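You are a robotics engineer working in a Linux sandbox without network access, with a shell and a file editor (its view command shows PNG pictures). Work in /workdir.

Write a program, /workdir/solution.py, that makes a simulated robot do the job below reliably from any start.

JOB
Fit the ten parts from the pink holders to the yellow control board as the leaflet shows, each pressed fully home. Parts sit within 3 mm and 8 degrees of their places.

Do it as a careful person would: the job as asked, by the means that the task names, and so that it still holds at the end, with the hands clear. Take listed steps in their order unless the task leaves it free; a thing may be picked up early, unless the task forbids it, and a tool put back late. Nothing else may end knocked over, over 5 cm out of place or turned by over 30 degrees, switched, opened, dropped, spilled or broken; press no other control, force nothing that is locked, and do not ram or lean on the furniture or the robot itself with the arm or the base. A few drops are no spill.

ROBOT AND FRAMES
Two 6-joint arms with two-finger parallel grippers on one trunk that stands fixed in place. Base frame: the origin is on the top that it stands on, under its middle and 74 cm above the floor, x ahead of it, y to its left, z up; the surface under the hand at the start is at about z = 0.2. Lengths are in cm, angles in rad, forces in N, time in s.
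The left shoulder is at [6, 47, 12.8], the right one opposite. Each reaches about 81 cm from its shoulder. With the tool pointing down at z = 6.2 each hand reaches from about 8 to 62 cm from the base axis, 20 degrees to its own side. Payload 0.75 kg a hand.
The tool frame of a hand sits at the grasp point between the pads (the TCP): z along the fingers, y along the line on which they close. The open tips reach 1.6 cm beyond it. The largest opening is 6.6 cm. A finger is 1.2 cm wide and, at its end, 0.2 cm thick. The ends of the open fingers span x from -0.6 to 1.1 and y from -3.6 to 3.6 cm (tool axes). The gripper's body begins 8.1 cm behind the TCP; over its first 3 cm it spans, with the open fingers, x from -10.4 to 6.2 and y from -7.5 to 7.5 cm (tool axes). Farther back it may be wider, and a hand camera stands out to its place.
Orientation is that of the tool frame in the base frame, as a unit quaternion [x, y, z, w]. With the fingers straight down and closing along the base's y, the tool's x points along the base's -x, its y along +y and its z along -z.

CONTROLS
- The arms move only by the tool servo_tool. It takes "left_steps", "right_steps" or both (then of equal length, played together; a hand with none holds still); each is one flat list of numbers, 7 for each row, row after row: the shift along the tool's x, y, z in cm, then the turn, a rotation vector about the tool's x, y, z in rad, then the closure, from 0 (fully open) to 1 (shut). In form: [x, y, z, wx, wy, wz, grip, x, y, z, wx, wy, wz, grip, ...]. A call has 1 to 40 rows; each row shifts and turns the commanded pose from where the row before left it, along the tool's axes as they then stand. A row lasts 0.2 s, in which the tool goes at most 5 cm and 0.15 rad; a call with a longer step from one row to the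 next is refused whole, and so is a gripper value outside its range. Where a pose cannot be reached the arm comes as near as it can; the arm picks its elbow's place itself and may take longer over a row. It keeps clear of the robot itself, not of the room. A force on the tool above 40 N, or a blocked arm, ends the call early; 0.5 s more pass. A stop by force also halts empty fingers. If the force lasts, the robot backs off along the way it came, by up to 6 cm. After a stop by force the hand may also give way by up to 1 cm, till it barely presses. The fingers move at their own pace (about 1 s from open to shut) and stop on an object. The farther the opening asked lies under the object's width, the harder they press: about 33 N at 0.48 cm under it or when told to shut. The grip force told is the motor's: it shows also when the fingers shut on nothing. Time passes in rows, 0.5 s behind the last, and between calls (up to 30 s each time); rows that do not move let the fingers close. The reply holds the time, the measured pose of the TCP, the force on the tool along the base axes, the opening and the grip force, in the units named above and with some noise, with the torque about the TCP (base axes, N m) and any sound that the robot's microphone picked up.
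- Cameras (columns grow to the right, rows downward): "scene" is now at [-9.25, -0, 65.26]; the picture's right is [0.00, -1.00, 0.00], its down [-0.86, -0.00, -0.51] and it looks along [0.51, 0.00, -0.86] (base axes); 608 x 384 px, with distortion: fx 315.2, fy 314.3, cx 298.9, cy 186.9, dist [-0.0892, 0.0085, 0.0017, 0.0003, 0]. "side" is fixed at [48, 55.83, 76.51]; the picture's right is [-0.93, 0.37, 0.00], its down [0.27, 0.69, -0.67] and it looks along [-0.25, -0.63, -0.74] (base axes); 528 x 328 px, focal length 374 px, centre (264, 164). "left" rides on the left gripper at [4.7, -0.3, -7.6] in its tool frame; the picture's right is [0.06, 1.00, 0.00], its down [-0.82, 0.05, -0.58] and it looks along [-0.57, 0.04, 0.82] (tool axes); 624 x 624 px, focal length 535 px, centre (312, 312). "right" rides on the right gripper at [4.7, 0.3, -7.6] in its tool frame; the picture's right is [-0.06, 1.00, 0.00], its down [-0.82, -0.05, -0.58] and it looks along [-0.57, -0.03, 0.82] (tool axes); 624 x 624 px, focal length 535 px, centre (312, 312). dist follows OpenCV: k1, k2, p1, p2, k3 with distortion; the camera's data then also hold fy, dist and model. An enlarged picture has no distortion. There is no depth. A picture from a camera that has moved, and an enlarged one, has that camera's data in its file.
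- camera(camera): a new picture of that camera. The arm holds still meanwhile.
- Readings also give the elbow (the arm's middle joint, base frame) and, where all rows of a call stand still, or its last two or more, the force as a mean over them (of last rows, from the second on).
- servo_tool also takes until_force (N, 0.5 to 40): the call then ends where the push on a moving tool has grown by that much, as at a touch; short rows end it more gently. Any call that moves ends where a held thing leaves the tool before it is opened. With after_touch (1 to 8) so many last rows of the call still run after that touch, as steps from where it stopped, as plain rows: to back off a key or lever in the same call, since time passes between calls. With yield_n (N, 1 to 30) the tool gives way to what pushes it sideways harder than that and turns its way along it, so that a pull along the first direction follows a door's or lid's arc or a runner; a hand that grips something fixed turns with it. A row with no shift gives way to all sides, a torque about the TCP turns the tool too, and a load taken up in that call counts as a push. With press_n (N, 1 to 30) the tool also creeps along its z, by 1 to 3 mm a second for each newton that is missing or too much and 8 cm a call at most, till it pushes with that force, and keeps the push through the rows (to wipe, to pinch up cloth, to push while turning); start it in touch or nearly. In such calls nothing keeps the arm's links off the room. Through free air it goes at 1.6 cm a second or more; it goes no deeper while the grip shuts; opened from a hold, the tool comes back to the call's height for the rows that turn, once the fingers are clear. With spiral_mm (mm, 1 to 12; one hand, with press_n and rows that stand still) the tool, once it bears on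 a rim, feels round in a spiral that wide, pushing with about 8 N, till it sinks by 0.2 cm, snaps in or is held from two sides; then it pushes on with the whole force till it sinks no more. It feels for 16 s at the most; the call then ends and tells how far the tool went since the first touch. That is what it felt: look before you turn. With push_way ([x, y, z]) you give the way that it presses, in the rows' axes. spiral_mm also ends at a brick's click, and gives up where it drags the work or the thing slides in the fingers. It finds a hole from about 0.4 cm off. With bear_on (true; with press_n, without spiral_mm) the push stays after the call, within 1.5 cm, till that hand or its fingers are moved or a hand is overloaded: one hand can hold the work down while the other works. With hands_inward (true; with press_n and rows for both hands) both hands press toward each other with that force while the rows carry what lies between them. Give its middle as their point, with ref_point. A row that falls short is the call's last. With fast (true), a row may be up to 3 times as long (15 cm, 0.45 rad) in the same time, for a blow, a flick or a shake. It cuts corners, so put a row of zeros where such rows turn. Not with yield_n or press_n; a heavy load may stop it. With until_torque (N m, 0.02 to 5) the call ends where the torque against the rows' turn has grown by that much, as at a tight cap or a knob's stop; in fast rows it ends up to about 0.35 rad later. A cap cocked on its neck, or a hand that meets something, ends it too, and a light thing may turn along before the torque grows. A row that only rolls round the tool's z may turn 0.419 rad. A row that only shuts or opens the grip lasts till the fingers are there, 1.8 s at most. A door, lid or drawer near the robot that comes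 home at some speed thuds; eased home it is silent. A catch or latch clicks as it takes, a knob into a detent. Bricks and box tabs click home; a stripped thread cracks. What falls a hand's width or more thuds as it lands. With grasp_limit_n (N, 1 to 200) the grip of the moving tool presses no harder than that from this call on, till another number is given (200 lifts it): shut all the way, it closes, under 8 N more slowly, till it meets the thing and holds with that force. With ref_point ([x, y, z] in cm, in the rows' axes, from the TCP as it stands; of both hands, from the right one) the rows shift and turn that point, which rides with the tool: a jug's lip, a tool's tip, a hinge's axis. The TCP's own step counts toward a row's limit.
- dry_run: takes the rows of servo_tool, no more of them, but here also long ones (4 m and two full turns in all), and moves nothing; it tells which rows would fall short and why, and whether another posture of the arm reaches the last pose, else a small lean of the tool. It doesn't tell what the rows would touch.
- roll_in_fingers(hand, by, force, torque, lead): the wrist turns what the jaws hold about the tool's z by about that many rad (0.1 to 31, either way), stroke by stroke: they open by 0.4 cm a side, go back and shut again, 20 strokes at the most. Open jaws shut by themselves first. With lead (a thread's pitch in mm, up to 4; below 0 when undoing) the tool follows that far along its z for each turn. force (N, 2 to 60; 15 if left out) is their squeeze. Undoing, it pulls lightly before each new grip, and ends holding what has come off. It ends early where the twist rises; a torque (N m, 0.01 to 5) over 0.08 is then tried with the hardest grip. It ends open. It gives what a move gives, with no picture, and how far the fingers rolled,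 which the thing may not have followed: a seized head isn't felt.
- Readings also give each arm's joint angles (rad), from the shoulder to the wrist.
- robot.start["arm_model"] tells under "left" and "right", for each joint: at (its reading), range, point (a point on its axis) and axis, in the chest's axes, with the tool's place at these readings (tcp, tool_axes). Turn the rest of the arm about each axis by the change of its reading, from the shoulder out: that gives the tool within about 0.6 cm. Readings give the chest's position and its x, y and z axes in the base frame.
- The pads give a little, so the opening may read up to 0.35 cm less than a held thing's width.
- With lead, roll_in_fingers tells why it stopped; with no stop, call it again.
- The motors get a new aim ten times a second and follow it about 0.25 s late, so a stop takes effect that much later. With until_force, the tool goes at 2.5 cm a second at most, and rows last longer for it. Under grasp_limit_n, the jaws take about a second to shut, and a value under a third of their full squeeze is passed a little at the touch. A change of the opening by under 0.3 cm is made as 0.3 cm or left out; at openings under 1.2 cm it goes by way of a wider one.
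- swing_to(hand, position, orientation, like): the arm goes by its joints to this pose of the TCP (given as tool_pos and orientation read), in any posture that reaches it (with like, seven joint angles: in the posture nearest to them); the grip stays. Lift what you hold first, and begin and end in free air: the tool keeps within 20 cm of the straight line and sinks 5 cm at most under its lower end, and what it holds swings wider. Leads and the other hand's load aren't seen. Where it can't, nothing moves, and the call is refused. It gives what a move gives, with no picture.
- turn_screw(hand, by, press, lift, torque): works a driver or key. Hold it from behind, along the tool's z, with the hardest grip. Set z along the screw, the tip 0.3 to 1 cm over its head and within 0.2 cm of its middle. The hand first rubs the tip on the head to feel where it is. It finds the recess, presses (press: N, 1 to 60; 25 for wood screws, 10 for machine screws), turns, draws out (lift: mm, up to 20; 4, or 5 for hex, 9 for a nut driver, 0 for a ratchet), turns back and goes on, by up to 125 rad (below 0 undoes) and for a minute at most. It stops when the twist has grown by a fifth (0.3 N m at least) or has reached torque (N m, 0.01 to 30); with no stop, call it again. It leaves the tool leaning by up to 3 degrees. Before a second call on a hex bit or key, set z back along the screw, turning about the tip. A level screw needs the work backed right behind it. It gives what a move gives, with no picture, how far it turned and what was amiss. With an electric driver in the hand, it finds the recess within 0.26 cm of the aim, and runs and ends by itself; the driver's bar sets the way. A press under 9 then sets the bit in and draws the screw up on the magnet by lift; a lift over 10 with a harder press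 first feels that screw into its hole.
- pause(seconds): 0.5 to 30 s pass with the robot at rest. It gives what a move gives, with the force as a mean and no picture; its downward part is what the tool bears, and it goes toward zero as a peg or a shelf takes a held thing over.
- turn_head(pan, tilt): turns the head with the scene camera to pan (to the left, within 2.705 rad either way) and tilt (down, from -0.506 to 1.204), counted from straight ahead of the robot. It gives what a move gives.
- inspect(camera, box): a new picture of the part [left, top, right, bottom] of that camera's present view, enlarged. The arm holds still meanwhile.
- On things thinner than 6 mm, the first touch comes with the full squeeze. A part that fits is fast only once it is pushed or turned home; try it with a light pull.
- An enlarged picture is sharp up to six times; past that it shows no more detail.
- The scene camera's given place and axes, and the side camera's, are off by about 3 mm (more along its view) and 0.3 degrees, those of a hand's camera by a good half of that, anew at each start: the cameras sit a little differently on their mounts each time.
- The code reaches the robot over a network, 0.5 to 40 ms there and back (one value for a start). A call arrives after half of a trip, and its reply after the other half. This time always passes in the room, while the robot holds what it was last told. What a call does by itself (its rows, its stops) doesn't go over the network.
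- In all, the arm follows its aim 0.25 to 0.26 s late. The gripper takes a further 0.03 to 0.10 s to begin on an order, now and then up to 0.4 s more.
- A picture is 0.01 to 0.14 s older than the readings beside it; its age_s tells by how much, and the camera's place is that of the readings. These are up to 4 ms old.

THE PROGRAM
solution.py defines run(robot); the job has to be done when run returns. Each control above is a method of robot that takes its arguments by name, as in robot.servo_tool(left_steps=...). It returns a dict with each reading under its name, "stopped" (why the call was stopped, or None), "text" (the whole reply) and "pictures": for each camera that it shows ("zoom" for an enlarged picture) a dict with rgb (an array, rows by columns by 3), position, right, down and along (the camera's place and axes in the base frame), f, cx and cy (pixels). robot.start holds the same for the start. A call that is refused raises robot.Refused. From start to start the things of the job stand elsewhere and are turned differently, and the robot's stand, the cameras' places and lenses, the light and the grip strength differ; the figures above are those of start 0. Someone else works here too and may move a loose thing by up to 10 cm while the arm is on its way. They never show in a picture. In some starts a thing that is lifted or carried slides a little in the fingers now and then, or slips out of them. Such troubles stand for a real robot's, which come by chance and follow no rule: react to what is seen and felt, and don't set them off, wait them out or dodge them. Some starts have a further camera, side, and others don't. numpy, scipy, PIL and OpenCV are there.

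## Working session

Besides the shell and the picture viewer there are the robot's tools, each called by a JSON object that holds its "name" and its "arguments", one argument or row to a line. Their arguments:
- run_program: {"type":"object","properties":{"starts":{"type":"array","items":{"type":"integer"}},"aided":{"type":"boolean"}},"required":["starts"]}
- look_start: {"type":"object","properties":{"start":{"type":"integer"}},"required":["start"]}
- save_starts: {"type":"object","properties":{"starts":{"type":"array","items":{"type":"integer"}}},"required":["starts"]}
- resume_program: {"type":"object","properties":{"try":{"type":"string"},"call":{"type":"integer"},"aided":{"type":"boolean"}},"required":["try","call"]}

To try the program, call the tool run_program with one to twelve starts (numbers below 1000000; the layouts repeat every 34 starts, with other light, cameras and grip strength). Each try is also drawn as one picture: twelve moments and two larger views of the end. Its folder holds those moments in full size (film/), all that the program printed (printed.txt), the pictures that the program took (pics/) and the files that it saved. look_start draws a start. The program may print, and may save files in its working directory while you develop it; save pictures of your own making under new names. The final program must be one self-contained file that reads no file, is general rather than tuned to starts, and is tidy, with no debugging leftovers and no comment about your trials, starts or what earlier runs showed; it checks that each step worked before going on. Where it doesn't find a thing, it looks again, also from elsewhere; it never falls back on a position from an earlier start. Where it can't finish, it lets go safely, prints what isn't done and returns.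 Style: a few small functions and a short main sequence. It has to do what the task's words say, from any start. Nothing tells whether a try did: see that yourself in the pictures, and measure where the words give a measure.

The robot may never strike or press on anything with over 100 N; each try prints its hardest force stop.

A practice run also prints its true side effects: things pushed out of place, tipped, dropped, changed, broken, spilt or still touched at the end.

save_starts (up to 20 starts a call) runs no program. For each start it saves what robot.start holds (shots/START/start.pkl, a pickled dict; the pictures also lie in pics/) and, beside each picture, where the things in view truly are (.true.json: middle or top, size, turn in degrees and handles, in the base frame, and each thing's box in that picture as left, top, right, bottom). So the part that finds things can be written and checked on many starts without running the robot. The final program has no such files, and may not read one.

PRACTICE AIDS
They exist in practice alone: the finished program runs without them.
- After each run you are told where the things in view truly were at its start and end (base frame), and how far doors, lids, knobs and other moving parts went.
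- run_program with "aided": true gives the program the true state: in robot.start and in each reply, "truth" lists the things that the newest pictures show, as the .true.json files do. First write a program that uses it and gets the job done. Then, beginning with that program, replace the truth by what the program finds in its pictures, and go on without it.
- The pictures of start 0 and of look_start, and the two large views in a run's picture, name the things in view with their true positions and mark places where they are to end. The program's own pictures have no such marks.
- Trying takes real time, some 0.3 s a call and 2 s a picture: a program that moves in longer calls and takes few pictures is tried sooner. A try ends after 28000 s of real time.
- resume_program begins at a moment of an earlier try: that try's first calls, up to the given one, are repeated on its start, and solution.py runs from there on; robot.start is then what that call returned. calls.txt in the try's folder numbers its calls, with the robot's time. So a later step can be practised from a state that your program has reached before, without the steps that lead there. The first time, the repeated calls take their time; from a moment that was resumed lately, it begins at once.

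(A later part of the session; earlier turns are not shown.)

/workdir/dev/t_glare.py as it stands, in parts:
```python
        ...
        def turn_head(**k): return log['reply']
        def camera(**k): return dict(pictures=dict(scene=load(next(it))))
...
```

```bash
cd /workdir; cat src/80_skills.py
```

```text
# ---------------------------------------------------------------- finding and taking a part

class Track:
    """Where a part is, and the evidence gathered so far for that pose and for each of its twins."""

    def __init__(self, part, pose):
        self.part, self.pose, self.votes = part, pose, np.zeros(len(part.twins))
        self.width, self.quality, self.evidence = None, 0.0, 0.0

    def update(self, view, spread, anchor=np.eye(4), vote=True):
        """Refines the pose, which is kept relative to the anchor, and tells how well the view bears it out."""
        part = self.part
        T, patch = follow(part, anchor @ self.pose, view, spread, anchor[:3, :3])
        if vote and part.twins[1:]:
            poses = [fit(part.shape, T @ twin, [view], spread, (4, 3), axes=anchor[:3, :3]) for twin in part.twins]
            self.votes += [patch.evidence(pose) for pose in poses]
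            T, self.votes = poses[self.votes.argmax()], np.roll(self.votes, -self.votes.argmax())
        self.pose, self.quality, self.evidence = inv(anchor) @ T, quality(part.shape, T, view), patch.evidence(T)
        dbg.draw("track " + part.name, view, [(part.shape, T)], self.quality, self.votes[1:] - self.votes[0], dbg.error(view, part, T)) #DBG
        return self.quality


def scout(cell, part):
    """Looks over the table with the hand cameras for a part that the scene camera does not show."""
    near_board = [apply(cell.board, [x, y, -2]) for x, y in ((9, 7), (9, -7), (0, 13), (0, -13), (0, 0))]
    for spot in near_board + [np.array([x, y, 0.5]) for y in (-36, -16, 4, 24) for x in (14, 30, 46)]:
        arm = cell.nearest_arm(spot)
        arm.other.park()
        arm.open(OPENING)
        try:
            arm.look(spot, np.arctan2(*(cell.board[:3, 3] - spot)[1::-1]), slant=0.2, distance=24)
        except Setback:
            continue
        view = arm.view()
        known = cell.world.solids + [("paper", corners, 0) for _, corners, _ in placed(view.blockers[0][0].solids, view.tool)]
        view.blockers.append((cell.world, np.eye(4)))
        chart = Chart([view], 1.2)
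        for place in chart.candidates(part, chart.foreground(known), 3):
            evidence, share, T = search(part, view, place, cell.world, part.rests)[0]
            dbg.draw("scout " + part.name, view, [(part.shape, T)], evidence, share, place, dbg.error(view, part, T)) #DBG
            if evidence > 3.5 and share > 0.4 and not cell.mistaken(part, apply(T, part.middle)):
                return T
    cell.mistakes = [mistake for mistake in cell.mistakes if mistake[0] is not part]
    raise Setback(f"the {part.name} is nowhere to be seen")


def guess_pose(cell, part):
    """The likeliest pose of a loose part, which from here on no longer counts as being in the way."""
    guess = cell.loose.pop(part, None)
    cell.rebuild()
    if guess is not None:
        return guess
    others = [apply(T, other.middle) for other, T in cell.loose.items()]
    for seen in cell.sightings:
        place = apply(seen.pose, seen.part.middle)
        if seen.part is part and seen.evidence > 1.5 and not cell.mistaken(part, place) and all(
                norm(place - other) > 1.5 for other in others):
            return seen.pose
    return scout(cell, part)


def close_view(arm, part, T, heading):
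    place, corners = apply(T, part.middle), apply(T, part.shape.corners)
    arm.look(place, heading, drawback=lambda eye: 8 * arm.cell.world.hides(eye, corners).mean())
    view = arm.view(place, 1.6)
    view.blockers.append((arm.cell.world, np.eye(4)))
    return view


def has_colour(cell, part, views, T):
    """Whether the thing at this pose has the part's hue rather than that of another part of the same shape."""
    def hue(colour):
        return np.arctan2(colour @ [0, 0.866, -0.866], colour @ [1, -0.5, -0.5])
    inner = apply(T, (np.array(list(itertools.product((-0.3, 0, 0.3), repeat=3))) + UP / 2) * part.body)
    seen = np.median([hue(view.colours(view.pixels(inner)[None])[0]) for view in views])
    paints = [other.shape.paint[0] for other in cell.parts if np.allclose(other.body, part.body)]
    dbg.say("hue", part.name, np.degrees(seen)) #DBG
    return (max(paints, key=lambda paint: np.cos(hue(paint) - seen)) == part.shape.paint[0]).all()


def examine(arm, part, guess):
    """Looks at a loose part from two sides and tells how it lies."""
    cell, place, spread = arm.cell, apply(guess, part.middle), (0.3, 0.3, 0.3, 0.08, 0.08, 0.08)
    arm.other.park()
    arm.open(OPENING)
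    along = place - SHOULDERS[arm.side] if abs(guess[2, 2]) > 0.9 else guess[:3, 2]
    first = close_view(arm, part, guess, np.arctan2(along[1], along[0]) + 0.5 + 1.1 * cell.setbacks)
    found = search_closely(part, first, place, cell.world)
    dbg.draw("examine " + part.name, first, [(part.shape, found[0][2])], found[0][1], np.array([f[0] for f in found[:5]]), dbg.error(first, part, found[0][2])) #DBG
    if found[0][0] > 2:
        second = close_view(arm, part, found[0][2], np.arctan2(first.pose[1, 2], first.pose[0, 2]) + 2.2)
        again = [(evidence, *follow(part, T, second, spread)) for evidence, _, T in found[:6]]
        track, results = Track(part, max(again, key=lambda entry: entry[0] + entry[2].evidence(entry[1]))[1]), []
        for view, vote in ((second, True), (first, True), (second, False)):
            results.append((track.update(view, spread, vote=vote), track.evidence))
        shares, evidences = zip(*results[1:])
        dbg.say("verdict", np.array(shares), np.array(evidences)) #DBG
        if min(shares) > 0.48 and min(evidences) > 1.5 and sum(evidences) > 8 and has_colour(cell, part, (first, second), track.pose):
            return track
    cell.mistakes += [(part, place)] * (1 if found[0][0] > 5 else 2)
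    raise Setback(f"the {part.name} is not where it seemed to be")


def squared(part, held):
    """The nearest pose in the fingers in which the gripped faces lie flat on the pads."""
    across = held[1, :3]
    k = np.abs(across).argmax()
    normal = unit(across * ([1, 1, 0] if part.round and k < 2 else np.eye(3)[k]))
    return held @ shift(*part.middle) @ turn(*np.cross(normal, across)) @ shift(*-part.middle)


def close_in(arm, track, grasp, anchor):
    """Brings the open hand round the part, looking at it again on the way, and shuts it."""
    part, pose = track.part, track.pose
    arm.open(grasp.opening)
    arm.travel(anchor() @ pose @ grasp.tool @ shift(z=-5))
    for back, spread in ((5, 0.45), (2.2, 0.2)):
        arm.settle(anchor() @ pose @ grasp.tool @ shift(z=-back), 0.3)
        view = arm.view()
        view.blockers.append((arm.cell.world, np.eye(4)))
        if track.update(view, (spread, spread, spread, 0.05, 0.05, 0.05), anchor()) < 0.38:
            raise Setback(f"lost sight of the {part.name}")
        pose = min((track.pose @ twin for twin in part.twins), key=lambda T: norm(rotvec(inv(T) @ pose)))
    arm.settle(anchor() @ pose @ grasp.tool, 0.12, pace=0.6)
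    dbg.say("grasp", difference(arm.pose(), anchor() @ pose @ grasp.tool)) #DBG
    held = squared(part, inv(arm.pose()) @ anchor() @ track.pose)
    held[1, 3] -= apply(held, part.middle)[1]
    arm.open(0)
    dbg.say("gap", arm.gap, grasp.width) #DBG
    if not max(0.08, grasp.width - 0.55) < arm.gap < grasp.width + 0.4:
        arm.open(grasp.opening)
        raise Setback(f"missed the {part.name}")
    track.pose, track.width, track.quality, arm.held = held, grasp.width, np.inf, track


def check_hold(arm, view=None):
    """Measures anew how the part sits in the fingers, and seeks it more widely where it may have slid."""
    track, part, spread = arm.held, arm.held.part, (0.15, 0.15, 0.15, 0.006, 0.06, 0.006)
    if arm.gap < 0.06:
        arm.held = None
        raise Setback(f"the {part.name} has slipped out")
    view, before = view or arm.view(), track.quality
    track.pose = squared(part, track.pose)
    if track.update(view, spread, view.tool, vote=before == np.inf) < min(0.85 * before, 0.7):
        T = view.tool @ track.pose
        patch = Patch(part, view, apply(T, part.middle), 1.2)
        slid = [patch.slide(view.tool @ shift(z=1 + z) @ turn(y=pitch) @ shift(z=-1) @ track.pose, view.tool[:3, 2])
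                for pitch in np.arange(-0.75, 0.8, 0.15) for z in (-0.4, 0, 0.4, 0.8)]
        poses = [fit(part.shape, pose, [view], spread, axes=view.tool[:3, :3]) for _, pose in sorted(slid, key=lambda s: -s[0])[:4]]
        best = max(poses, key=patch.evidence)
        if patch.evidence(best) > patch.evidence(T) + 2.5:
            dbg.say("SLID", patch.evidence(best), patch.evidence(T), difference(inv(view.tool) @ best, track.pose)) #DBG
            track.pose = inv(view.tool) @ best
            track.update(view, spread, view.tool, vote=False)
    dbg.say("held", track.pose[:3, 3], arm.gap) #DBG
    if track.quality < 0.3 or abs(arm.gap - track.width) > 0.7:
        raise Setback(f"the {part.name} sits askew in the fingers")


def back_off(arm, distance):
    """Draws the hand back along its fingers."""
    arm.glide(arm.pose() @ shift(z=-distance), learn=False)


def lift(arm, height):
    """Raises the hand, leaning to or from the shoulder where the arm needs the room."""
    T = arm.pose()
    outward = unit(np.r_[(T[:3, 3] - SHOULDERS[arm.side])[:2], 0])
    goals = [shift(*UP * height + outward * lean * height) @ T for lean in (0, 0.4, -0.4, 0.8, -0.8)]
    arm.glide(max(goals, key=lambda goal: min(arm.leeway(goal), 0.02)), 1.5, learn=False)


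def pick(cell, part):
    """Takes a loose part; returns the arm that holds it."""
    guess = guess_pose(cell, part)
    track = examine(best_pick(cell, part, guess)[0], part, guess)
    arm, grasp = best_pick(cell, part, track.pose)
    dbg.plan(cell, part, track.pose) #DBG
    if not grasp:
        raise Setback(f"no way to get at the {part.name}")
    dbg.say("pick", arm.side, grasp.cost, grasp.width, grasp.opening, grasp.tool[:3, 2], grasp.tool[:3, 3]) #DBG
    arm.other.park()
    cell.forget(apply(track.pose, part.middle))
    arm.misses.append(track.pose @ grasp.tool)
    close_in(arm, track, grasp, lambda: np.eye(4))
    before = arm.pose()
    back_off(arm, 3)
    if norm((arm.pose() - before)[:3, 3]) < 1:
        let_go(arm, 1.0, 4)
        raise Setback(f"the {part.name} does not come free")
    lift(arm, 4)
    check_hold(arm)
    return arm


def let_go(arm, spare, distance):
    arm.held = None
    arm.open(min(OPENING, arm.gap + spare))
    back_off(arm, distance)


def put_down(arm):
    goal = plan_parking(arm, arm.held.part, arm.held.pose)
    dbg.say("PUT DOWN", arm.held.part.name, goal[:3, 3], goal[:3, 2], (goal @ arm.held.pose)[2, :3]) #DBG
    arm.travel(shift(z=4) @ goal)
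    arm.glide(shift(z=1.5) @ goal)
    arm.glide(shift(z=-0.15) @ goal, 0.5, learn=False)
    let_go(arm, 1.2, 4)
    lift(arm, 3)


def hand_over(giver):
    """Passes the held part to the other hand, if that can take it from above. Returns the arm that has it then."""
    taker, track = giver.other, giver.held
    offers = receiving_grasps(taker, track.part)
    for _ in range(3):
        before, meeting = track.pose, plan_meeting(giver, inv(track.pose), track.width, offers)
        if meeting is None:
            break
        dbg.say("meeting", meeting.cost, meeting.grasp.width, meeting.grasp.tool[:3, 2], meeting.grasp.tool[:3, 3], meeting.pose[:3, 3]) #DBG
        giver.travel(meeting.pose @ inv(track.pose))
        check_hold(giver)
        if alike(track.pose, before, 0.4):
            close_in(taker, track, meeting.grasp, giver.pose)
            let_go(giver, 1.6, 5)
            check_hold(taker)
            giver.park()
            return taker
    return giver


# ---------------------------------------------------------------- seating a part

def watch(arm, part):
    """Brings the other hand's camera to where it sees a part in or over its socket from another side than this one."""
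    cell, tool = arm.cell, arm.pose()
    seat = cell.board @ part.seat
    points = apply(seat @ shift(z=0.5), part.shape.points[::12])
    hand = Shape(placed(arm.hand.solids, shift(z=-2) @ tool), 5)
    own, outward = unit((tool @ arm.mount - seat)[:3, 3]), np.sign(SHOULDERS[arm.other.side][1])

    def drawback(eye):
        way = unit(eye - seat[:3, 3])
        hidden = (cell.world.hides(eye, points) | hand.hides(eye, points)).mean()
        return 5 * hidden + 2 * (way @ own) ** 2 + 1.5 * abs(way @ tool[:3, 0]) + 20 * max(0, -way[1] * outward)
    arm.other.open(OPENING)
    arm.other.look(seat[:3, 3] + UP, None, 0.9, 22, drawback)


def two_views(arm, part, T):
    """Both hand cameras' views of a part that has about this pose at its socket."""
    views = [arm.board_view([(part.shape, T)])]
    return views + [arm.other.board_view([(part.shape, T)], T[:3, 3], 1.5)]


class Approach:
    """Steers the tip of a held part into its socket."""

    def __init__(self, arm, seat):
        self.arm, self.seat, self.track, self.part = arm, seat, arm.held, arm.held.part
        self.mouth, self.trim = apply(seat, self.part.tip + self.part.stroke * UP), np.zeros(3)

    @property
    def tip(self):
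        return apply(self.track.pose, self.part.tip)

    def measure(self):
        """Finds with both cameras how the part sits in the fingers. Tells how far its tip is under the socket's mouth."""
        track, shape, spread = self.track, self.part.shape, (0.3, 0.1, 0.3, 0.05, 0.12, 0.03)
        views = two_views(self.arm, self.part, self.arm.pose() @ track.pose)
        tool, best = views[0].tool, (0.0, None)
        for pitch, slide in [(0, 0), *itertools.product((0, -0.15, 0.15, -0.3, 0.3), (0, -0.4, 0.4))]:
            T = fit(shape, tool @ shift(z=1 + slide) @ turn(y=pitch) @ shift(z=-1) @ track.pose, views, spread, (12, 8, 5, 3, 3), axes=tool[:3, :3])
            best = max(best, (np.mean([quality(shape, T, view) for view in views]), T), key=lambda entry: entry[0])
            if best[0] > 0.72:
                break
        for view in views * (best[1] is not None): dbg.draw("two " + self.part.name, view, [(shape, best[1])], quality(shape, best[1], view), dbg.error(view, self.part, best[1])) #DBG
        if best[0] < 0.4:
            check_hold(self.arm)
            raise Setback(f"lost sight of the {self.part.name}")
        dbg.say("MEASURE", best[0], pitch, dbg.state['share'], difference(inv(tool) @ best[1], track.pose), "off", apply(best[1], self.part.tip) - self.mouth, np.degrees(rotvec(best[1] @ inv(self.seat)))) #DBG
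        track.pose = inv(tool) @ best[1]
        return (self.mouth - apply(tool, self.tip))[2]

    def hover(self, aside, height):
        goal = shift(*aside + self.trim) @ self.seat @ shift(z=self.part.stroke + height) @ inv(self.track.pose)
        if self.arm.leeway(goal) < -0.1 or norm(self.trim) > 1.5 or not self.arm.glide(goal, 0.4, learn=False):
            raise Setback(f"the {self.part.name} cannot be brought over its socket")

    def error(self, aside, height):
        view = self.arm.board_view([(self.part.shape, self.arm.pose() @ self.track.pose)])
        error = apply(view.tool, self.tip) - self.mouth - aside - height * UP; dbg.say("seat", dbg.state['share'], "off", error); return error #DBG
        return apply(view.tool, self.tip) - self.mouth - aside - height * UP

    def lower(self, aside):
        """Comes down till the tip hovers close over the aim, then lets it sink. Tells how far under the mouth it got."""
        self.hover(aside, 1.0)
        self.measure()
        for attempt in range(6):
            self.hover(aside, 1.0)
            self.hover(aside, 0.25)
            error = self.error(aside, 0.25)
            self.trim -= error * (0.8 if norm(error[:2]) > 0.2 else 0.4)
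            if norm(error[:2]) < 0.06 + 0.012 * attempt:
                break
        self.arm.dive(error[2] + 0.4, 6, self.tip)
        depth = self.measure(); dbg.say("DIVE", aside[:2], attempt, error, depth, self.arm.cell.reply[self.arm.side + "_contact_force"]); return depth #DBG
        return self.measure()

    def enter(self):
        """Finds the hole and presses the part into it."""
        self.arm.snapped = False
        self.measure()
        self.hover(np.zeros(3), 1.6)
        self.trim -= 0.8 * self.error(np.zeros(3), 1.6)
        for attempt, (x, y) in enumerate(((0, 0), (0, 0), (0, 0), (0.07, 0), (-0.07, 0), (0, 0.07), (0, -0.07), (0, 0))):
            depth = self.lower(np.array([x, y, 0]))
            if 0.03 < depth < 0.25:
                self.arm.push(17, self.tip, rest=4)
                depth = self.measure()
                dbg.say("DIVE2", depth) #DBG
            if depth > (0.07 if attempt else 0.1):
                self.arm.press((17, 22, 26, 30, 33), self.tip)
                if self.arm.snapped or self.measure() > (0.2 if attempt else 0.3):
                    return
        raise Setback(f"the {self.part.name} does not go in")


def insert(arm, seat):
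    """Puts the held part into its socket, presses it and lets go. Tells whether it snapped home."""
    track = arm.held
    arm.travel(seat @ shift(z=track.part.stroke + 2.8) @ inv(track.pose))
    dbg.checkpoint(arm.cell, f"hover{arm.cell.parts.index(track.part)}_{dbg.state['calls']}") #DBG
    check_hold(arm)
    watch(arm, track.part)
    Approach(arm, seat).enter()
    let_go(arm, 1.0, 4)
    return arm.snapped


def standing(cell, views, part):
    """How far a part stands above its seat; None if the views do not show it in its socket."""
    seat = cell.board @ part.seat
    patches = [Patch(part, view, apply(seat, part.middle), 1.0) for view in views]
    T = max((seat @ shift(z=z) for z in np.arange(-0.1, part.stroke + 0.1, 0.05)),
            key=lambda T: sum(patch.score(T)[0] for patch in patches))
    T = fit(part.shape, T, views, (0.03, 0.03, 0.3, 0.02, 0.02, 0.02), (5, 3, 3))
    for view, patch in zip(views, patches): dbg.draw("STANDING " + part.name, view, [(part.shape, T)], difference(T, seat)[2], quality(part.shape, T, view), difference(T, seat), patch.evidence(T)) #DBG
    there = any(quality(part.shape, T, patch.view) > 0.48 and patch.evidence(T) > 1 for patch in patches)
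    return (T - seat)[2, 3] if there and norm((T - seat)[:2, 3]) < 0.2 else None


def tamp(cell, part, proud, forces):
    """Presses on top of a part with the shut fingertips. Returns the arm that did."""
    tip, top = np.array([0.25, 0, TIP]), cell.board @ part.seat @ shift(z=part.body[2] + proud)
    options = [(strain(arm, T) + strain(arm, shift(z=4) @ T) + norm(lean) + tightness(clearance(hand_shape(0.0), T, cell.world), 0, 1), arm, T)
               for arm in cell.arms.values() for yaw in (-PI / 2, PI / 2) for lean in itertools.product((0, -0.3, 0.3), repeat=2)
               for T in [top @ turn(*lean) @ turn(z=yaw) @ frame(DOWN) @ shift(*-tip)]]
    _, arm, goal = min(options, key=lambda option: option[0])
    arm.other.park()
    arm.travel(shift(z=3) @ goal)
    arm.open(0)
    arm.board_view([(part.shape, cell.board @ part.seat)])
    for height in (1.2, 0.4):
        arm.settle(shift(z=height) @ goal, 0.1, pace=0.4)
    arm.snapped = False
    arm.dive(0.6, 6, tip)
    arm.press(forces, tip)
    back_off(arm, 4)
    arm.open(OPENING)
    return arm


def secure(arm, part, snapped):
    """Sees to it that a part in its socket is fully home. Tells whether it is in its socket at all."""
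    cell = arm.cell
    for forces, allowed in (((20, 27, 33), 0.12 if snapped else -1), ((25, 48), 0.18), ((25, 60), 0.22), ((), 0.28)):
        if arm.other.parked:
            watch(arm, part)
        proud = standing(cell, two_views(arm, part, cell.board @ part.seat), part)
        if proud is None:
            return False
        if proud < allowed:
            cell.fitted.append(part)
            cell.rebuild()
            lift(arm, 4)
            return True
        if forces:
            arm = tamp(cell, part, proud, forces)
    raise Setback(f"the {part.name} does not go fully home")


def found_in_socket(cell, part):
    """Whether the part is in its socket already, as after a slip; it is then pressed home."""
    place = (cell.board @ part.seat)[:3, 3]
    if part in cell.loose and norm(apply(cell.loose[part], part.middle)[:2] - place[:2]) > 1.5:
        return False
    view = cell.view(place, 6)
    view.blockers = cell.on_board() + [(BOARD, cell.board)]
    if standing(cell, [view], part) is None:
        return False
    cell.loose.pop(part, None)
    cell.rebuild()
    arm = cell.nearest_arm(place)
    arm.open(OPENING)
    arm.look(place, 0.0, distance=15)
    return secure(arm, part, False)
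```

```bash
cd /workdir; cat src/10_geometry.py src/90_main.py; cat src/60_cell.py
```

```text
import sys,os; sys.path.insert(0,"/workdir/dev"); os.environ["OMP_NUM_THREADS"]=os.environ["OPENBLAS_NUM_THREADS"]="1" #DBG
"""Fits ten loose parts to the control board.

Parts and board are known as simple solids whose edges are fitted to the pictures. A part that lies
on its side is stood upright by passing it from one hand to the other. Watched by both hand cameras,
it is then steered into its socket, pressed home and checked. Lengths are in cm.
"""
import collections
import functools
import itertools

import cv2
import numpy as np
from numpy.linalg import inv, norm
from scipy.optimize import least_squares
from scipy.spatial import ConvexHull
from scipy.spatial.transform import Rotation

import dbg #DBG
PI, UP = np.pi, np.array([0, 0, 1.0])


class Setback(Exception):
    """A step did not work out; it may be tried afresh."""


# ---------------------------------------------------------------- geometry

def unit(v):
    return v / (norm(v, axis=-1, keepdims=True) + 1e-12)


def rot(x=0.0, y=0.0, z=0.0):
    """The rotation matrix of a rotation vector."""
    return cv2.Rodrigues(np.array([x, y, z], float))[0]


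def rotvec(R):
    return Rotation.from_matrix(R[:3, :3]).as_rotvec()


def frame(R=np.eye(3), p=(0, 0, 0)):
    T = np.eye(4)
    T[:3, :3], T[:3, 3] = R, p
    return T


def shift(x=0.0, y=0.0, z=0.0):
    return frame(p=(x, y, z))


def turn(x=0.0, y=0.0, z=0.0):
    return frame(rot(x, y, z))


def apply(T, points):
    return np.asarray(points) @ T[:3, :3].T + T[:3, 3]


def between(A, B, share):
    return frame(A[:3, :3] @ rot(*share * rotvec(inv(A) @ B)), A[:3, 3] + share * (B - A)[:3, 3])


def difference(A, B):
    """Shift and turn that lead from pose B to pose A, along the world's axes."""
    return np.r_[(A - B)[:3, 3], rotvec(A[:3, :3] @ B[:3, :3].T)]


def alike(A, B, tolerance):
    """Whether two poses place the points within a few cm of their origin about equally."""
    return norm(difference(A, B) * [1, 1, 1, 3, 3, 3]) < tolerance


def on_ray(eye, point, height):
    """Where the line of sight through a point reaches a height."""
    return eye + (point - eye) * (height - eye[2]) / np.minimum(point[..., 2:] - eye[2], -3)


def raising(direction):
    """The smallest rotation that makes a direction point up."""
    n = unit(np.array(direction, float))
    axis = unit(np.cross(n, [0, 0, 1])) if abs(n[2]) < 0.99999 else np.array([1.0, 0, 0])
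    return rot(*axis * np.arccos(np.clip(n[2], -1, 1)))


# ---------------------------------------------------------------- kinematics

UPPER_ARM, FOREARM, HAND = 30.594, 30.0, 20.0
SHOULDERS = {"left": np.array([6, 47, 12.8]), "right": np.array([6, -47, 12.8])}
JOINT_LOW = np.array([-2.9, -1.5, 0.3, -2.2, 0.3, -2.96])
JOINT_HIGH = np.array([2.9, 1.33, 2.8, 2.2, 2.1, 2.96])
WALL, MAST = -53.3, np.array([-2.0, 0])
DOWN = np.diag([-1.0, 1, -1])


def chain(side, q):
    """Elbow, wrist and tool pose at the joint angles q."""
    upper = rot(z=q[0]) @ rot(y=q[1])
    fore = upper @ rot(y=q[2])
    tool = fore @ rot(z=q[3]) @ rot(y=q[4]) @ rot(z=q[5])
    elbow = SHOULDERS[side] + UPPER_ARM * upper[:, 2]
    wrist = elbow + FOREARM * fore[:, 2]
    return elbow, wrist, frame(tool, wrist + HAND * tool[:, 2])


def forward(side, q):
    return chain(side, q)[2]


def backward(side, T):
    """The joint angles for a tool pose; a pose out of reach gives a straight elbow."""
    wrist = T[:3, 3] - HAND * T[:3, 2] - SHOULDERS[side]
    d = np.clip(norm(wrist), 1, UPPER_ARM + FOREARM - 1e-6)
    azimuth = np.arctan2(wrist[1], wrist[0])
    lift = np.arccos(wrist[2] / norm(wrist)) - np.arccos((UPPER_ARM**2 + d * d - FOREARM**2) / (2 * UPPER_ARM * d))
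    bend = np.arccos((d * d - UPPER_ARM**2 - FOREARM**2) / (2 * UPPER_ARM * FOREARM))
    W = (rot(z=azimuth) @ rot(y=lift + bend)).T @ T[:3, :3]
    return np.array([azimuth, lift, bend, np.arctan2(W[1, 2], W[0, 2]), np.arccos(np.clip(W[2, 2], -1, 1)),
                     np.arctan2(W[2, 1], -W[2, 0])])


def jacobian(side, q, point):
    """How a point of the tool shifts and turns with each joint."""
    here = forward(side, q) @ shift(*point)
    return np.array([difference(forward(side, q + 1e-4 * step) @ shift(*point), here) for step in np.eye(6)]).T / 1e-4


def leeway(side, q):
    """The least margin: of a joint to the end of its useful range, the elbow to the wall, the forearm to the head's mast."""
    elbow = SHOULDERS[side][1] + (UPPER_ARM * np.sin(q[1]) - 6) * np.sin(q[0])
    heading, mast = np.array([np.cos(q[0]), np.sin(q[0])]), MAST - SHOULDERS[side][:2]
    forearm = heading * min(abs(mast @ heading), UPPER_ARM * np.sin(q[1]) + FOREARM * np.sin(q[1] + q[2]))
    return min((q - JOINT_LOW).min(), (JOINT_HIGH - q).min(), (elbow - WALL) / 10, (norm(mast - forearm) - 5) / 20)


# ---------------------------------------------------------------- the job

LEAFLET_STEPS = ("fuse", "relay", "card", "plug", "display", "knob")


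def make_room(cell, part):
    """Carries the loose neighbour that lies closest to a part off to the free table."""
    gaps = {other: norm((T - cell.loose[part])[:3, 3]) for other, T in cell.loose.items() if other is not part and not other.sunk}
    if min(gaps.values(), default=np.inf) < 7:
        put_down(pick(cell, min(gaps, key=gaps.get)))
        dbg.say("MADE ROOM for", part.name); print("made room for", part.name) #DBG
        cell.survey(part)


def fetch(cell, part):
    """The arm that holds the part, after picking it up if need be."""
    for arm in cell.arms.values():
        if arm.held and arm.held.part is part:
            return arm
    if cell.setbacks == 0 and part in cell.loose and os.path.exists("/workdir/dev/FORCE_ROOM"): make_room(cell, part) #DBG
    if cell.setbacks in (3, 6) and part in cell.loose:
        make_room(cell, part)
    return pick(cell, part)


def fit_part(cell, part):
    cell.survey(part)
    dbg.checkpoint(cell, f"part{cell.parts.index(part)}_{dbg.state['calls']}") #DBG
    if found_in_socket(cell, part):
        return
    arm = fetch(cell, part)
    seat = plan_insertion(arm, part, inv(arm.held.pose), arm.held.width)[1]
    if seat is None:
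        arm = hand_over(arm)
        seat = plan_insertion(arm, part, inv(arm.held.pose), arm.held.width)[1]
    if seat is None:
        raise Setback(f"the {part.name} has to be taken anew from the table")
    if not secure(arm, part, insert(arm, seat)):
        raise Setback(f"the {part.name} is not in its socket")


def clear_hands(cell):
    """Lays down what is held and parks both arms, the empty hand first."""
    for arm in sorted(cell.arms.values(), key=lambda arm: arm.held is not None):
        for _ in range(3):
            try:
                arm.bias = np.zeros(6)
                if arm.held:
                    lift(arm, 4)
                    put_down(arm)
                elif arm.room(arm.pose(), arm.hand) < 3:
                    let_go(arm, 1.0, 4)
                    lift(arm, 3)
                arm.park()
                break
            except (Setback, cell.robot.Refused) as trouble:
                print("While clearing the hands:", trouble)
                dbg.say("SETBACK while clearing", trouble) #DBG


def persist(cell, step, attempts):
    """Tries a step till it works; tells whether it did."""
    attempts = min(attempts, 6) #DBG
    for cell.setbacks in range(attempts):
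        try:
            step()
            return True
        except Exception as trouble:
            print("Setback:", trouble)
            dbg.trouble(trouble) #DBG
            clear_hands(cell)
    return False


def fit_step(cell, kind):
    """Fits the parts of one of the leaflet's steps, coming back to any that resists; tells whether all are home."""
    parts = [part for part in cell.parts if kind in part.name]
    for part in parts * 2:
        if part not in cell.fitted:
            persist(cell, functools.partial(fit_part, cell, part), 10)
    return all(part in cell.fitted for part in parts)


def run(robot):
    cell = Cell(robot, parts_in_order())
    cell, resumed = dbg.begin(globals(), robot) #DBG
    set_up = [cell.find_board] + [arm.calibrate for arm in cell.arms.values()]
    set_up = set_up * (not resumed) #DBG
    if all(persist(cell, step, 3) for step in set_up):
        for kind in LEAFLET_STEPS:
            if not fit_step(cell, kind):
                break
    clear_hands(cell)
    missing = [part.name for part in cell.parts if part not in cell.fitted]
    print("Not done: " + ", ".join(missing) if missing else "All ten parts are fitted.")
# ---------------------------------------------------------------- the table as the cameras see it

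MAP_SCALE = 6
MAP = grid(np.arange(5, 64, 1 / MAP_SCALE), np.arange(-50, 46, 1 / MAP_SCALE))
Sighting = collections.namedtuple("Sighting", "evidence quality pose part place")


class Chart:
    """The table as from above, at one height, pieced together from views that share an eye."""

    def __init__(self, views, height):
        self.eye, self.height = views[0].eye, height
        points = np.dstack([MAP, np.full(MAP.shape[:2], height)])
        self.image = np.zeros(points.shape, "f4")
        for view in views:
            pixels = view.pixels(points)
            self.image[view.inside(pixels)] = view.colours(pixels)[view.inside(pixels)]

    def cover(self, solids):
        """The cells in which nothing appears, or one of these solids other than the bare board, its plate and the holders."""
        mask = (self.image.sum(2) == 0).astype("u1")
        for paint, corners, _ in sorted(solids, key=lambda solid: solid[1][:, 2].max()):
            bare = paint in ("pink", "yellow", "plate")
            corners = corners[corners[:, 2] > corners[:, 2].max() - 0.1] if bare else corners
            hull = cv2.convexHull(((on_ray(self.eye, corners, self.height)[:, :2] - MAP[0, 0]) * MAP_SCALE).round().astype("i4"))
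            cv2.fillConvexPoly(mask, hull, int(not bare))
            cv2.polylines(mask, [hull], True, 1)
        return cv2.dilate(mask, np.ones((3, 3)))

    def outlines(self, mask, least):
        """The outlines, in cm, of a mask's regions that are larger than `least`."""
        contours = cv2.findContours(mask.astype("u1"), cv2.RETR_EXTERNAL, cv2.CHAIN_APPROX_SIMPLE)[0]
        return [(MAP[0, 0] + contour[:, 0] / MAP_SCALE).astype("f4") for contour in contours
                if cv2.contourArea(contour) > least * MAP_SCALE**2]

    def foreground(self, solids):
        """How surely each cell shows a small thing that is none of the solids.

        Such a thing's colour goes on far in no direction, and its edges run all ways."""
        light, free = np.log(self.image + 20), 1 - self.cover(solids).astype("f4")
        contrast = np.inf
        for angle in np.arange(16) * PI / 8:
            steps = [np.round(reach * MAP_SCALE * np.array([np.sin(angle), np.cos(angle)])).astype(int) for reach in (3, 5.5)]
            far = [((np.roll(light * free[..., None], step, (0, 1)) - light) ** 2).mean(2) for step in steps]
            contrast = np.minimum(contrast, np.maximum(*far))
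        odd = (1 - np.exp(-contrast / 0.1**2)) * free
        xx, yy, xy = gradients(self.image)
        weight = cv2.dilate(odd, np.ones((3, 3))) * cv2.erode(free, np.ones((3, 3))) / (xx + yy + 0.03**2)
        xx, yy, xy = [cv2.GaussianBlur(moment * weight, (0, 0), 1.1 * MAP_SCALE) for moment in (xx, yy, xy)]
        return odd * np.minimum(1, (xx * yy - xy * xy) / 0.15**2)

    def candidates(self, part, foreground, count):
        """The places of things, those with most of the part's colour first."""
        paints = part.shape.paint[:2 if part.name == "display" else 1]
        like = np.max([likeness(self.image, np.minimum(paint + glare, 255)) for paint in paints
                       for glare in (0, 75 * (np.ptp(paint) > 90))], axis=0)
        score = cv2.GaussianBlur(foreground * (like + 0.1), (0, 0), 0.9 * MAP_SCALE)
        peaks = (score == cv2.dilate(score, np.ones((3 * MAP_SCALE + 1,) * 2))) & (score > max(0.02, score.max() / 2 / count))
        return [np.array([*place, self.height]) for place in MAP[peaks][np.argsort(-score[peaks])[:count]]]


def find_holders(views):
    chart, solids = Chart(views, HOLDER_HEIGHT), []
    red, green, blue = chart.image.transpose(2, 0, 1)
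    for outline in chart.outlines((red > 1.17 * green) & (blue > 0.85 * green) & (red < 1.7 * green) & (red > 90), 80):
        centre, size, angle = cv2.minAreaRect(outline)
        T = frame(rot(z=np.radians(angle) + PI / 2 * (size[1] > size[0])), [centre[0] + 0.3, centre[1], MAT])
        view = min(views, key=lambda view: norm(view.pixels(T[:3, 3]) - view.size / 2))
        T = fit(HOLDER, T, [view], (1, 1, 0.02, 0.003, 0.003, 0.1), (12, 8, 5, 3))
        dbg.say("holder", T[:3, 3], np.degrees(rotvec(T)[2]), size) #DBG
        solids += placed(HOLDER.solids, T)
    return solids


def find_leaflets(views, board):
    """Wedges that lean back from the long edges, behind the board, at which paper meets the darker mats."""
    light = Chart(views, MAT).image.min(2)
    before = np.roll(cv2.dilate(light, np.ones((1, 11))), 7, axis=1)
    step = np.clip(np.roll(cv2.blur(light, (3, 1)), -3, axis=1) - before, 0, 40) - 14
    step = np.where(before > 0, step, 0) - 50 * (np.abs(MAP[..., 0] - board[0, 3] - 21) > 8).astype("f4")
    solids = []
    for _ in range(2):
        options = []
        for slope in np.arange(-0.16, 0.17, 0.02):
            sheared = cv2.remap(step, ((MAP - MAP[0, 0] + MAP[..., ::-1] * [slope, 0]) * MAP_SCALE).astype("f4"), None, cv2.INTER_LINEAR)
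            sums = cv2.blur(np.pad(sheared, ((18 * MAP_SCALE,) * 2, (0, 0))), (1, 42 * MAP_SCALE), borderType=cv2.BORDER_CONSTANT)
            _, best, _, cell = cv2.minMaxLoc(sums)
            options.append((best, slope, *MAP[0, 0] + np.array(cell) / MAP_SCALE - [0, 18]))
        best, slope, x, middle = max(options)
        dbg.say("leaflet", best, x + slope * middle, middle, np.degrees(slope)) #DBG
        if best > 2:
            solids.append(("paper", np.array([[x + slope * y + back, y, z] for y in (middle - 21.7, middle + 21.7)
                                              for back, z in ((0, 0), (12, 27), (21, 0))]), 0.0))
            step[np.abs(MAP[..., 1] - middle) < 22] = -14
    return solids


def find_bystanders(views):
    """Prisms round the things on the green mat, which belong to another job."""
    chart = Chart(views, 0.8)
    red, green, blue = chart.image.transpose(2, 0, 1)
    bare = (green > 1.35 * red) & (green > 1.1 * blue)
    inside = np.zeros(bare.shape, "u1")
    for outline in chart.outlines(bare, 150):
        cv2.fillConvexPoly(inside, cv2.convexHull(((outline - MAP[0, 0]) * MAP_SCALE).astype("i4")), 1)
    things = cv2.morphologyEx(cv2.erode(inside, np.ones((7, 7))) & ~bare, cv2.MORPH_OPEN, np.ones((5, 5)))
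    return [("paper", np.array([[*corner, z] for corner in cv2.boxPoints(cv2.minAreaRect(outline)) for z in (0, 2.4)]), 0.0)
            for outline in chart.outlines(things, 1.5)]


class Cell:
    """The robot and what is known of the table."""

    def __init__(self, robot, parts):
        self.robot, self.reply, self.parts = robot, robot.start, parts
        self.board, self.correction, self.gain = None, np.eye(4), np.ones(3)
        self.scenery, self.bystanders, self.loose, self.fitted = [], [], {}, []
        self.sightings, self.mistakes, self.setbacks = [], [], 0
        self.arms = {side: Arm(self, side) for side in SHOULDERS}
        self.rebuild()

    def rebuild(self):
        """Gathers all that is in the way."""
        self.fixed = ROBOT_BULK + self.scenery + (placed(BOARD_BULK, self.board) if self.board is not None else [])
        for part in self.fitted:
            self.fixed += placed(part.bulk, self.board @ part.seat)
        loose = [solid for part, T in self.loose.items() for solid in placed(part.bulk, T)]
        self.world = Shape(self.fixed + self.bystanders + loose, 0.7)

    def on_board(self):
        return [(part.shape, self.board @ part.seat) for part in self.fitted]

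    def view(self, target, zoom):
        local = apply(inv(self.correction @ camera_pose(self.overview)), target)
        reply = self.robot.inspect(camera="scene", box=zoom_box(self.overview, local, zoom))
        picture = reply["pictures"]["zoom"]
        view = View(picture, self.correction @ camera_pose(picture), self.gain); dbg.shot(view, picture, reply, None); return view #DBG
        return View(picture, self.correction @ camera_pose(picture), self.gain)

    def photograph(self):
        """Views of the whole table, with both arms out of the way."""
        for arm in self.arms.values():
            arm.park()
        return [self.view(np.array([x, y, 0]), 2.3) for x in (18, 44) for y in (-24, 20)]

    def find_board(self):
        self.reply = self.robot.turn_head(pan=0.0, tilt=1.0)
        self.overview = self.robot.camera(camera="scene")["pictures"]["scene"]
        chart = Chart(self.photograph(), BOARD_HEIGHT)
        yellow = (chart.image[..., :2].min(2) > 2 * chart.image[..., 2] + 15).astype("f4")
        column, row = cv2.minMaxLoc(cv2.blur(yellow, (14 * MAP_SCALE, 22 * MAP_SCALE)))[3]
        T = shift(*MAP[row, column], BOARD_HEIGHT)
        for _ in range(2):
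            view = self.view(T[:3, 3], 4)
            T, share = fit_board(view, T, 48)
            self.gain = self.gain * white_balance(view, T)
        dbg.draw("board", view, [(BOARD, T)], share, self.gain, T[:3, 3]) #DBG
        if share < 0.25:
            raise Setback("the control board is not to be seen")
        self.board = frame(rot(z=rotvec(T)[2]), on_ray(view.eye, T[:3, 3], BOARD_HEIGHT))
        self.correction = self.board @ inv(T) @ self.correction
        self.survey()

    def survey(self, wanted=None):
        """Takes new pictures of the table; seeks more widely for the wanted part and those that it is not sure of."""
        views = self.photograph()
        self.scenery, self.bystanders, self.loose = find_holders(views) + find_leaflets(views, self.board), [], {}
        chart, hands = Chart(views, 1.2), [solid for arm in self.arms.values() for solid in placed(arm.hand.solids, arm.pose())]
        fresh = []
        for count, least in ((3, 0.62), (8, 0.42)):
            self.rebuild()
            foreground = chart.foreground(self.world.solids + hands)
            sought = [part for part in self.parts if part is wanted or part not in [*self.fitted, *self.loose]]
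            fresh += [self.sight(part, place, fresh) for part in sought for place in chart.candidates(part, foreground, count)]
            self.loose = self.explain(fresh, least)
        hidden = [seen._replace(evidence=min(seen.evidence, 4), place=np.inf) for seen in self.sightings
                  if seen.quality > 0.55 and seen.part not in self.fitted and not any(new is seen for new in fresh)]
        self.sightings = sorted(fresh + hidden, key=lambda seen: -seen.evidence)
        self.loose = self.explain(self.sightings, 0.42)
        self.bystanders = [solid for solid in find_bystanders(views) if all(
            norm(solid[1].mean(0) - apply(T, part.middle)) > 2.5 for part, T in self.loose.items())]
        self.rebuild()
        dbg.stock(self, chart) #DBG

    def explain(self, sightings, least):
        """Puts each thing down as the part that explains it best; returns those parts' poses."""
        poses = {}
        for seen in sorted(sightings, key=lambda seen: -seen.evidence):
            place = apply(seen.pose, seen.part.middle)
            if (seen.evidence > 2 and seen.quality > least and seen.part not in poses and not self.mistaken(seen.part, place)
                    and all(norm(place - apply(T, other.middle)) > 1.5 for other, T in poses.items())):
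                poses[seen.part] = seen.pose
        return poses

    def sight(self, part, place, fresh):
        """How the part would lie if it were the thing at this place; known already where nothing has moved."""
        for seen in fresh + self.sightings:
            if seen.part is part and norm(seen.place - place) < 0.3:
                return seen
        view = self.view(place, 6)
        view.blockers = [(self.world, np.eye(4))]
        seen = Sighting(*search(part, view, place, self.world, part.rests)[0], part, place); dbg.draw("sighting " + part.name, view, [(part.shape, seen.pose)], seen.evidence, seen.quality, place, dbg.error(view, part, seen.pose)); return seen #DBG
        return Sighting(*search(part, view, place, self.world, part.rests)[0], part, place)

    def forget(self, place):
        self.sightings = [seen for seen in self.sightings if norm((apply(seen.pose, seen.part.middle) - place)[:2]) > 2]

    def mistaken(self, part, place):
        """Whether closer looks have left no hope that the part is at this place."""
        return sum(other is part and norm((place - spot)[:2]) < 1.2 for other, spot in self.mistakes) > 1

    def nearest_arm(self, place):
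        return min(self.arms.values(), key=lambda arm: norm(place - SHOULDERS[arm.side]))
```

```bash
cd /workdir
cat > solution.py <<'EOF'
import numpy as np
def run(robot):
    print({k: v for k, v in robot.start.items() if k not in ("pictures", "arm_model", "truth")})
    print(robot.start.get("arm_model"))
    r = robot.pause(seconds=1.0)
    print(r["text"])
    for c in ("scene", "right", "side"):
        try:
            robot.camera(camera=c)
        except Exception as e:
            print(c, e)
    robot.turn_head(pan=-1.0, tilt=0.9)
    robot.camera(camera="scene")
    robot.turn_head(pan=-1.4, tilt=0.7)
    robot.camera(camera="scene")
EOF
ls runs/040_start116/pics | sed -n '1,3p'; ls runs/040_start116/pics | wc -l; head -3 runs/040_start116/calls.txt
```

```text
000_left.json
000_left.png
000_right.json
952
1 1.1 s turn_head
2 1.1 s camera
3 3.5 s servo_tool
```

{"name": "resume_program", "arguments": {
  "try": "040_start116",
  "call": 824
}}

```text
start 116: the program ran to its end; ended at 1311 s after 8 calls; force stops 0; side effects: none; picture: runs/041_start116/film.png
truly, at the start (base frame, cm): blue plug-in relay middle [40.0, 6.3, 1.5], turned 113.0 degrees; blue plug-in relay middle [38.8, -11.0, 1.5], turned -77.0 degrees; green controller card middle [37.2, -21.7, 3.2], turned -77.0 degrees; green blade fuse middle [42.1, 20.0, 0.6], turned -173.0 degrees; red blade fuse middle [16.8, -22.9, 0.5], turned -88.0 degrees; orange blade fuse middle [9.3, 14.2, 0.4], turned -110.0 degrees; green terminal plug middle [15.2, 3.3, 0.7], turned -167.0 degrees; grey terminal plug middle [36.7, 7.6, 1.4], turned 114.0 degrees; red display module middle [20.2, -32.9, 1.1], turned 38.0 degrees; black knob middle [15.0, -10.4, 1.0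], turned -87.0 degrees; transformer leaflet middle [53.8, 55.0, 13.4], turned -90.0 degrees; steel clamp yoke middle [32.4, 55.0, 0.7], turned -88.0 degrees; ferrite bar middle [30.4, 41.0, 0.7], turned -94.0 degrees; copper secondary coil middle [21.6, 41.0, 1.2], turned -86.0 degrees; transformer foot plate middle [22.9, 55.0, 4.2], turned -90.0 degrees; brass thumb nut middle [23.4, 32.2, 0.9], turned 90.0 degrees
truly, at the end (base frame, cm): blue plug-in relay middle [31.2, 0.2, 4.7], turned -90.0 degrees; blue plug-in relay middle [31.2, 5.8, 4.7], turned -89.0 degrees; green controller card middle [31.4, -7.8, 5.1], turned -90.0 degrees; green blade fuse middle [26.8, 5.8, 4.6], turned 90.0 degrees; red blade fuse middle [26.7, 0.2, 4.6], turned -90.0 degrees; orange blade fuse middle [26.8, -5.4, 4.6], turned 90.0 degrees; green terminal plug middle [22.6, 5.6, 4.2], turned -90.0 degrees; grey terminal plug middle [22.5, 0.2, 4.2], turned -90.0 degrees; red display module middle [20.5, -41.7, 1.1], turned 42.0 degrees; black knob middle [15.0, -10.4, 1.0], turned -87.0 degrees; pink parts holder middle [31.8, -23.0, 1.4], turned -77.0 degrees; pink parts holder middle [28.4, 19.5, 1.1], turned -90.0 degrees; transformer foot plate middle [22.9, 55.0, 4.2], turned -90.0 degrees; steel clamp yoke middle [32.4, 55.0, 0.7], turned -88.0 degrees; transformer leaflet middle [53.8, 55.0, 13.4], turned -90.0 degrees
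llow a turn about the tool's z of": [0.0, -0.698], 'chest position': [-0.0, -0.01, 12.8], 'chest axes': [[1.0, 0.0, 0.0], [0.0, 1.0, 0.0], [0.0, 0.0, 1.0]], 'head pan, tilt': [0.0, 1.002]}
{'left': {'at': [-0.00017, -0.06667, 0.0, 1.73486, -0.00087, 1.49208, -0.00489], 'range': [[-3.05433, 3.05433], [-1.81514, 1.22173], [0.0, 0.0], [0.03491, 3.10669], [-3.05433, 3.05433], [-1.8326, 2.19911], [-3.05433, 3.05433]], 'point': [[6.0, 47.0, -4.8], [6.0, 47.0, 0.0], [6.0, 47.0, 0.0], [9.94, 47.0, 30.33], [29.85, 47.0, 28.39], [39.8, 47.0, 27.42], [39.6, 47.01, 16.95]], 'axis': [[0.0, 0.0, -1.0], [-0.0001, 1.0, 0.0], [0.0, 0.0, 0.0], [-0.0001, 1.0, 0.0], [-0.9953, -0.0001, 0.0972], [0.0, 1.0, 0.0009], [0.0187, -0.0009, 0.9998]], 'slides': [False, False, False, False, False, False, False], 'tcp': [39.43, 47.02, 7.45], 'tool_axes': [[-0.9998, 0.0041, 0.0179], [0.0041, 1.0, 0.0008], [-0.0179, 0.0009, -0.9998]]}, 'right': {'at': [0.244, -0.21747, 0.0, 1.49138, -0.00105, 1.88618, 0.24155], 'range': [[-3.05433, 3.05433], [-1.81514, 1.22173], [0.0, 0.0], [0.03491, 3.10669], [-3.05433, 3.05433], [-1.8326, 2.19911], [-3.05433, 3.05433]], 'point': [[6.0, -47.0, -4.8], [6.0, -47.0, 0.0], [6.0, -47.0, 0.0], [5.36, -47.16, 30.58], [23.92, -42.54, 36.43], [33.2, -40.23, 39.36], [33.01, -40.28, 28.89]], 'axis': [[0.0, 0.0, 1.0], [-0.2417, 0.9704, 0.0], [0.0, 0.0, 0.0], [-0.2417, 0.9704, 0.0], [0.9279, 0.2311, 0.2926], [-0.2414, 0.9704, -0.001], [-0.0176, -0.0054, -0.9998]], 'slides': [False, False, False, False, False, False, False], 'tcp': [32.85, -40.33, 19.39], 'tool_axes': [[-0.9999, -0.0013, 0.0168], [-0.0014, 1.0, -0.0054], [-0.0168, -0.0054, -0.9998]]}}
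time_s: 1308.2
left_tool_pos: [23.92, 36.27, 20.22]
left_orientation: [0.01, 1.0, 0.01, 0.004]
left_contact_force: [-0.4, -0.1, 0.1]
left_mean force: [-0.4, -0.25, 0.08]
left_ft_torque: [0.01, 0.0, 0.03]
left_finger_gap: 6.58
left_grasp_force: 0.0
left_joint angles: [0.559, -0.494, 0.0, 2.128, -0.021, 1.513, 0.539]
left_elbow: [-1.59, 51.81, 41.99]
right_tool_pos: [20.16, -42.57, 7.02]
right_orientation: [0.904, -0.414, -0.103, -0.031]
right_contact_force: [0.7, 1.4, -1.6]
right_mean force: [1.49, 1.05, -3.62]
right_ft_torque: [-0.05, -0.04, -0.04]
right_finger_gap: 5.98
right_grasp_force: 0.1
right_joint angles: [0.094, -0.463, 0.0, 2.588, 0.168, 1.169, -2.267]
right_elbow: [-2.0, -47.8, 42.32]
chest position: [-0.0, -0.01, 12.8]
chest axes: [[1.0, 0.0, 0.0], [0.0, 1.0, 0.0], [0.0, 0.0, 1.0]]
head pan, tilt: [0.0, 1.002]
```

```bash
cd /workdir; cp old/final_040.py solution.py; head -c 3500 runs/041_start116/printed.txt; ls runs/041_start116/pics | tail -12
```

```text
{'stopped': None, 'text': "time_s: 1306.7\nleft_tool_pos: [23.92, 36.27, 20.23]\nleft_orientation: [0.01, 1.0, 0.01, 0.004]\nleft_contact_force: [0.0, -0.7, -1.1]\nleft_ft_torque: [0.02, 0.0, -0.01]\nleft_finger_gap: 6.58\nleft_grasp_force: 0.1\nleft_joint angles: [0.559, -0.494, 0.0, 2.128, -0.021, 1.513, 0.539]\nleft_elbow: [-1.59, 51.81, 41.99]\nright_tool_pos: [20.17, -42.57, 6.99]\nright_orientation: [0.904, -0.414, -0.102, -0.031]\nright_contact_force: [1.0, 1.7, -5.0]\nright_ft_torque: [-0.06, -0.08, -0.01]\nright_finger_gap: 5.98\nright_grasp_force: 0.1\nright_joint angles: [0.094, -0.463, 0.0, 2.588, 0.168, 1.168, -2.267]\nright_elbow: [-2.0, -47.8, 42.32]\nright hand out of reach, approached as far as the arm can: row 1 (row 1: the arm would meet the robot's body; short by 0.5 cm and 0.017 rad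)\nright joints allow a turn about the tool's z of: [0.0, -0.698]\nchest position: [-0.0, -0.01, 12.8]\nchest axes: [[1.0, 0.0, 0.0], [0.0, 1.0, 0.0], [0.0, 0.0, 1.0]]\nhead pan, tilt: [0.0, 1.002]", 'time_s': 1306.7, 'left_tool_pos': [23.92, 36.27, 20.23], 'left_orientation': [0.01, 1.0, 0.01, 0.004], 'left_contact_force': [0.0, -0.7, -1.1], 'left_ft_torque': [0.02, 0.0, -0.01], 'left_finger_gap': 6.58, 'left_grasp_force': 0.1, 'left_joint angles': [0.559, -0.494, 0.0, 2.128, -0.021, 1.513, 0.539], 'left_elbow': [-1.59, 51.81, 41.99], 'right_tool_pos': [20.17, -42.57, 6.99], 'right_orientation': [0.904, -0.414, -0.102, -0.031], 'right_contact_force': [1.0, 1.7, -5.0], 'right_ft_torque': [-0.06, -0.08, -0.01], 'right_finger_gap': 5.98, 'right_grasp_force': 0.1, 'right_joint angles': [0.094, -0.463, 0.0, 2.588, 0.168, 1.168, -2.267], 'right_elbow': [-2.0, -47.8, 42.32], 'right hand out of reach, approached as far as the arm can': "row 1 (row 1: the arm would meet the robot's body; short by 0.5 cm and 0.017 rad)", "right joints allow a turn about the tool's z of": [0.0, -0.698], 'chest position': [-0.0, -0.01, 12.8], 'chest axes': [[1.0, 0.0, 0.0], [0.0, 1.0, 0.0], [0.0, 0.0, 1.0]], 'head pan, tilt': [0.0, 1.002]}
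{'left': {'at': [-0.00017, -0.06667, 0.0, 1.73486, -0.00087, 1.49208, -0.00489], 'range': [[-3.05433, 3.05433], [-1.81514, 1.22173], [0.0, 0.0], [0.03491, 3.10669], [-3.05433, 3.05433], [-1.8326, 2.19911], [-3.05433, 3.05433]], 'point': [[6.0, 47.0, -4.8], [6.0, 47.0, 0.0], [6.0, 47.0, 0.0], [9.94, 47.0, 30.33], [29.85, 47.0, 28.39], [39.8, 47.0, 27.42], [39.6, 47.01, 16.95]], 'axis': [[0.0, 0.0, -1.0], [-0.0001, 1.0, 0.0], [0.0, 0.0, 0.0], [-0.0001, 1.0, 0.0], [-0.9953, -0.0001, 0.0972], [0.0, 1.0, 0.0009], [0.0187, -0.0009, 0.9998]], 'slides': [False, False, False, False, False, False, False], 'tcp': [39.43, 47.02, 7.45], 'tool_axes': [[-0.9998, 0.0041, 0.0179], [0.0041, 1.0, 0.0008], [-0.0179, 0.0009, -0.9998]]}, 'right': {'at': [0.244, -0.21747, 0.0, 1.49138, -0.00105, 1.88618, 0.24155], 'range': [[-3.05433, 3.05433], [-1.81514, 1.22173], [0.0, 0.0], [0.03491, 3.10669], [-3.05433, 3.05433], [-1.8326, 2.19911], [-3.05433, 3.05433]], 'point': [[6.0, -47.0, -4.8], [6.0, -47.0, 0.0], [6.0, -47.0, 0.0], [5.36, -47.16, 30.58], [23.92, -42.54, 36.43], [33.2, -40.23, 39.36], [33.01, -40.28, 28.89]], 'axis': [[0.0, 0.0, 1.0], [-0.2417, 0.9704, 0.0], [0.0, 0.0, 0.0], [-0.2417, 0.9704, 0.0], [0.9279, 0.2311, 0.2926], [-0.2414, 0.9704, -0.001], [-0.0176, -0.0054, -0.9998]], 'slides': [False, False, False, False, False, False, False], 'tcp': [32.85, -40.33, 19.39], 'tool_axes': [[-0.9999, -0.0013, 0.0168], [-0.0014, 1.0, -0.0054], [-0.0168886_scene.json
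886_scene.png
887_right.json
887_right.png
888_side.json
888_side.png
890_scene.json
890_scene.png
892_scene.json
892_scene.png
```

View /workdir/runs/041_start116/pics/892_scene.png

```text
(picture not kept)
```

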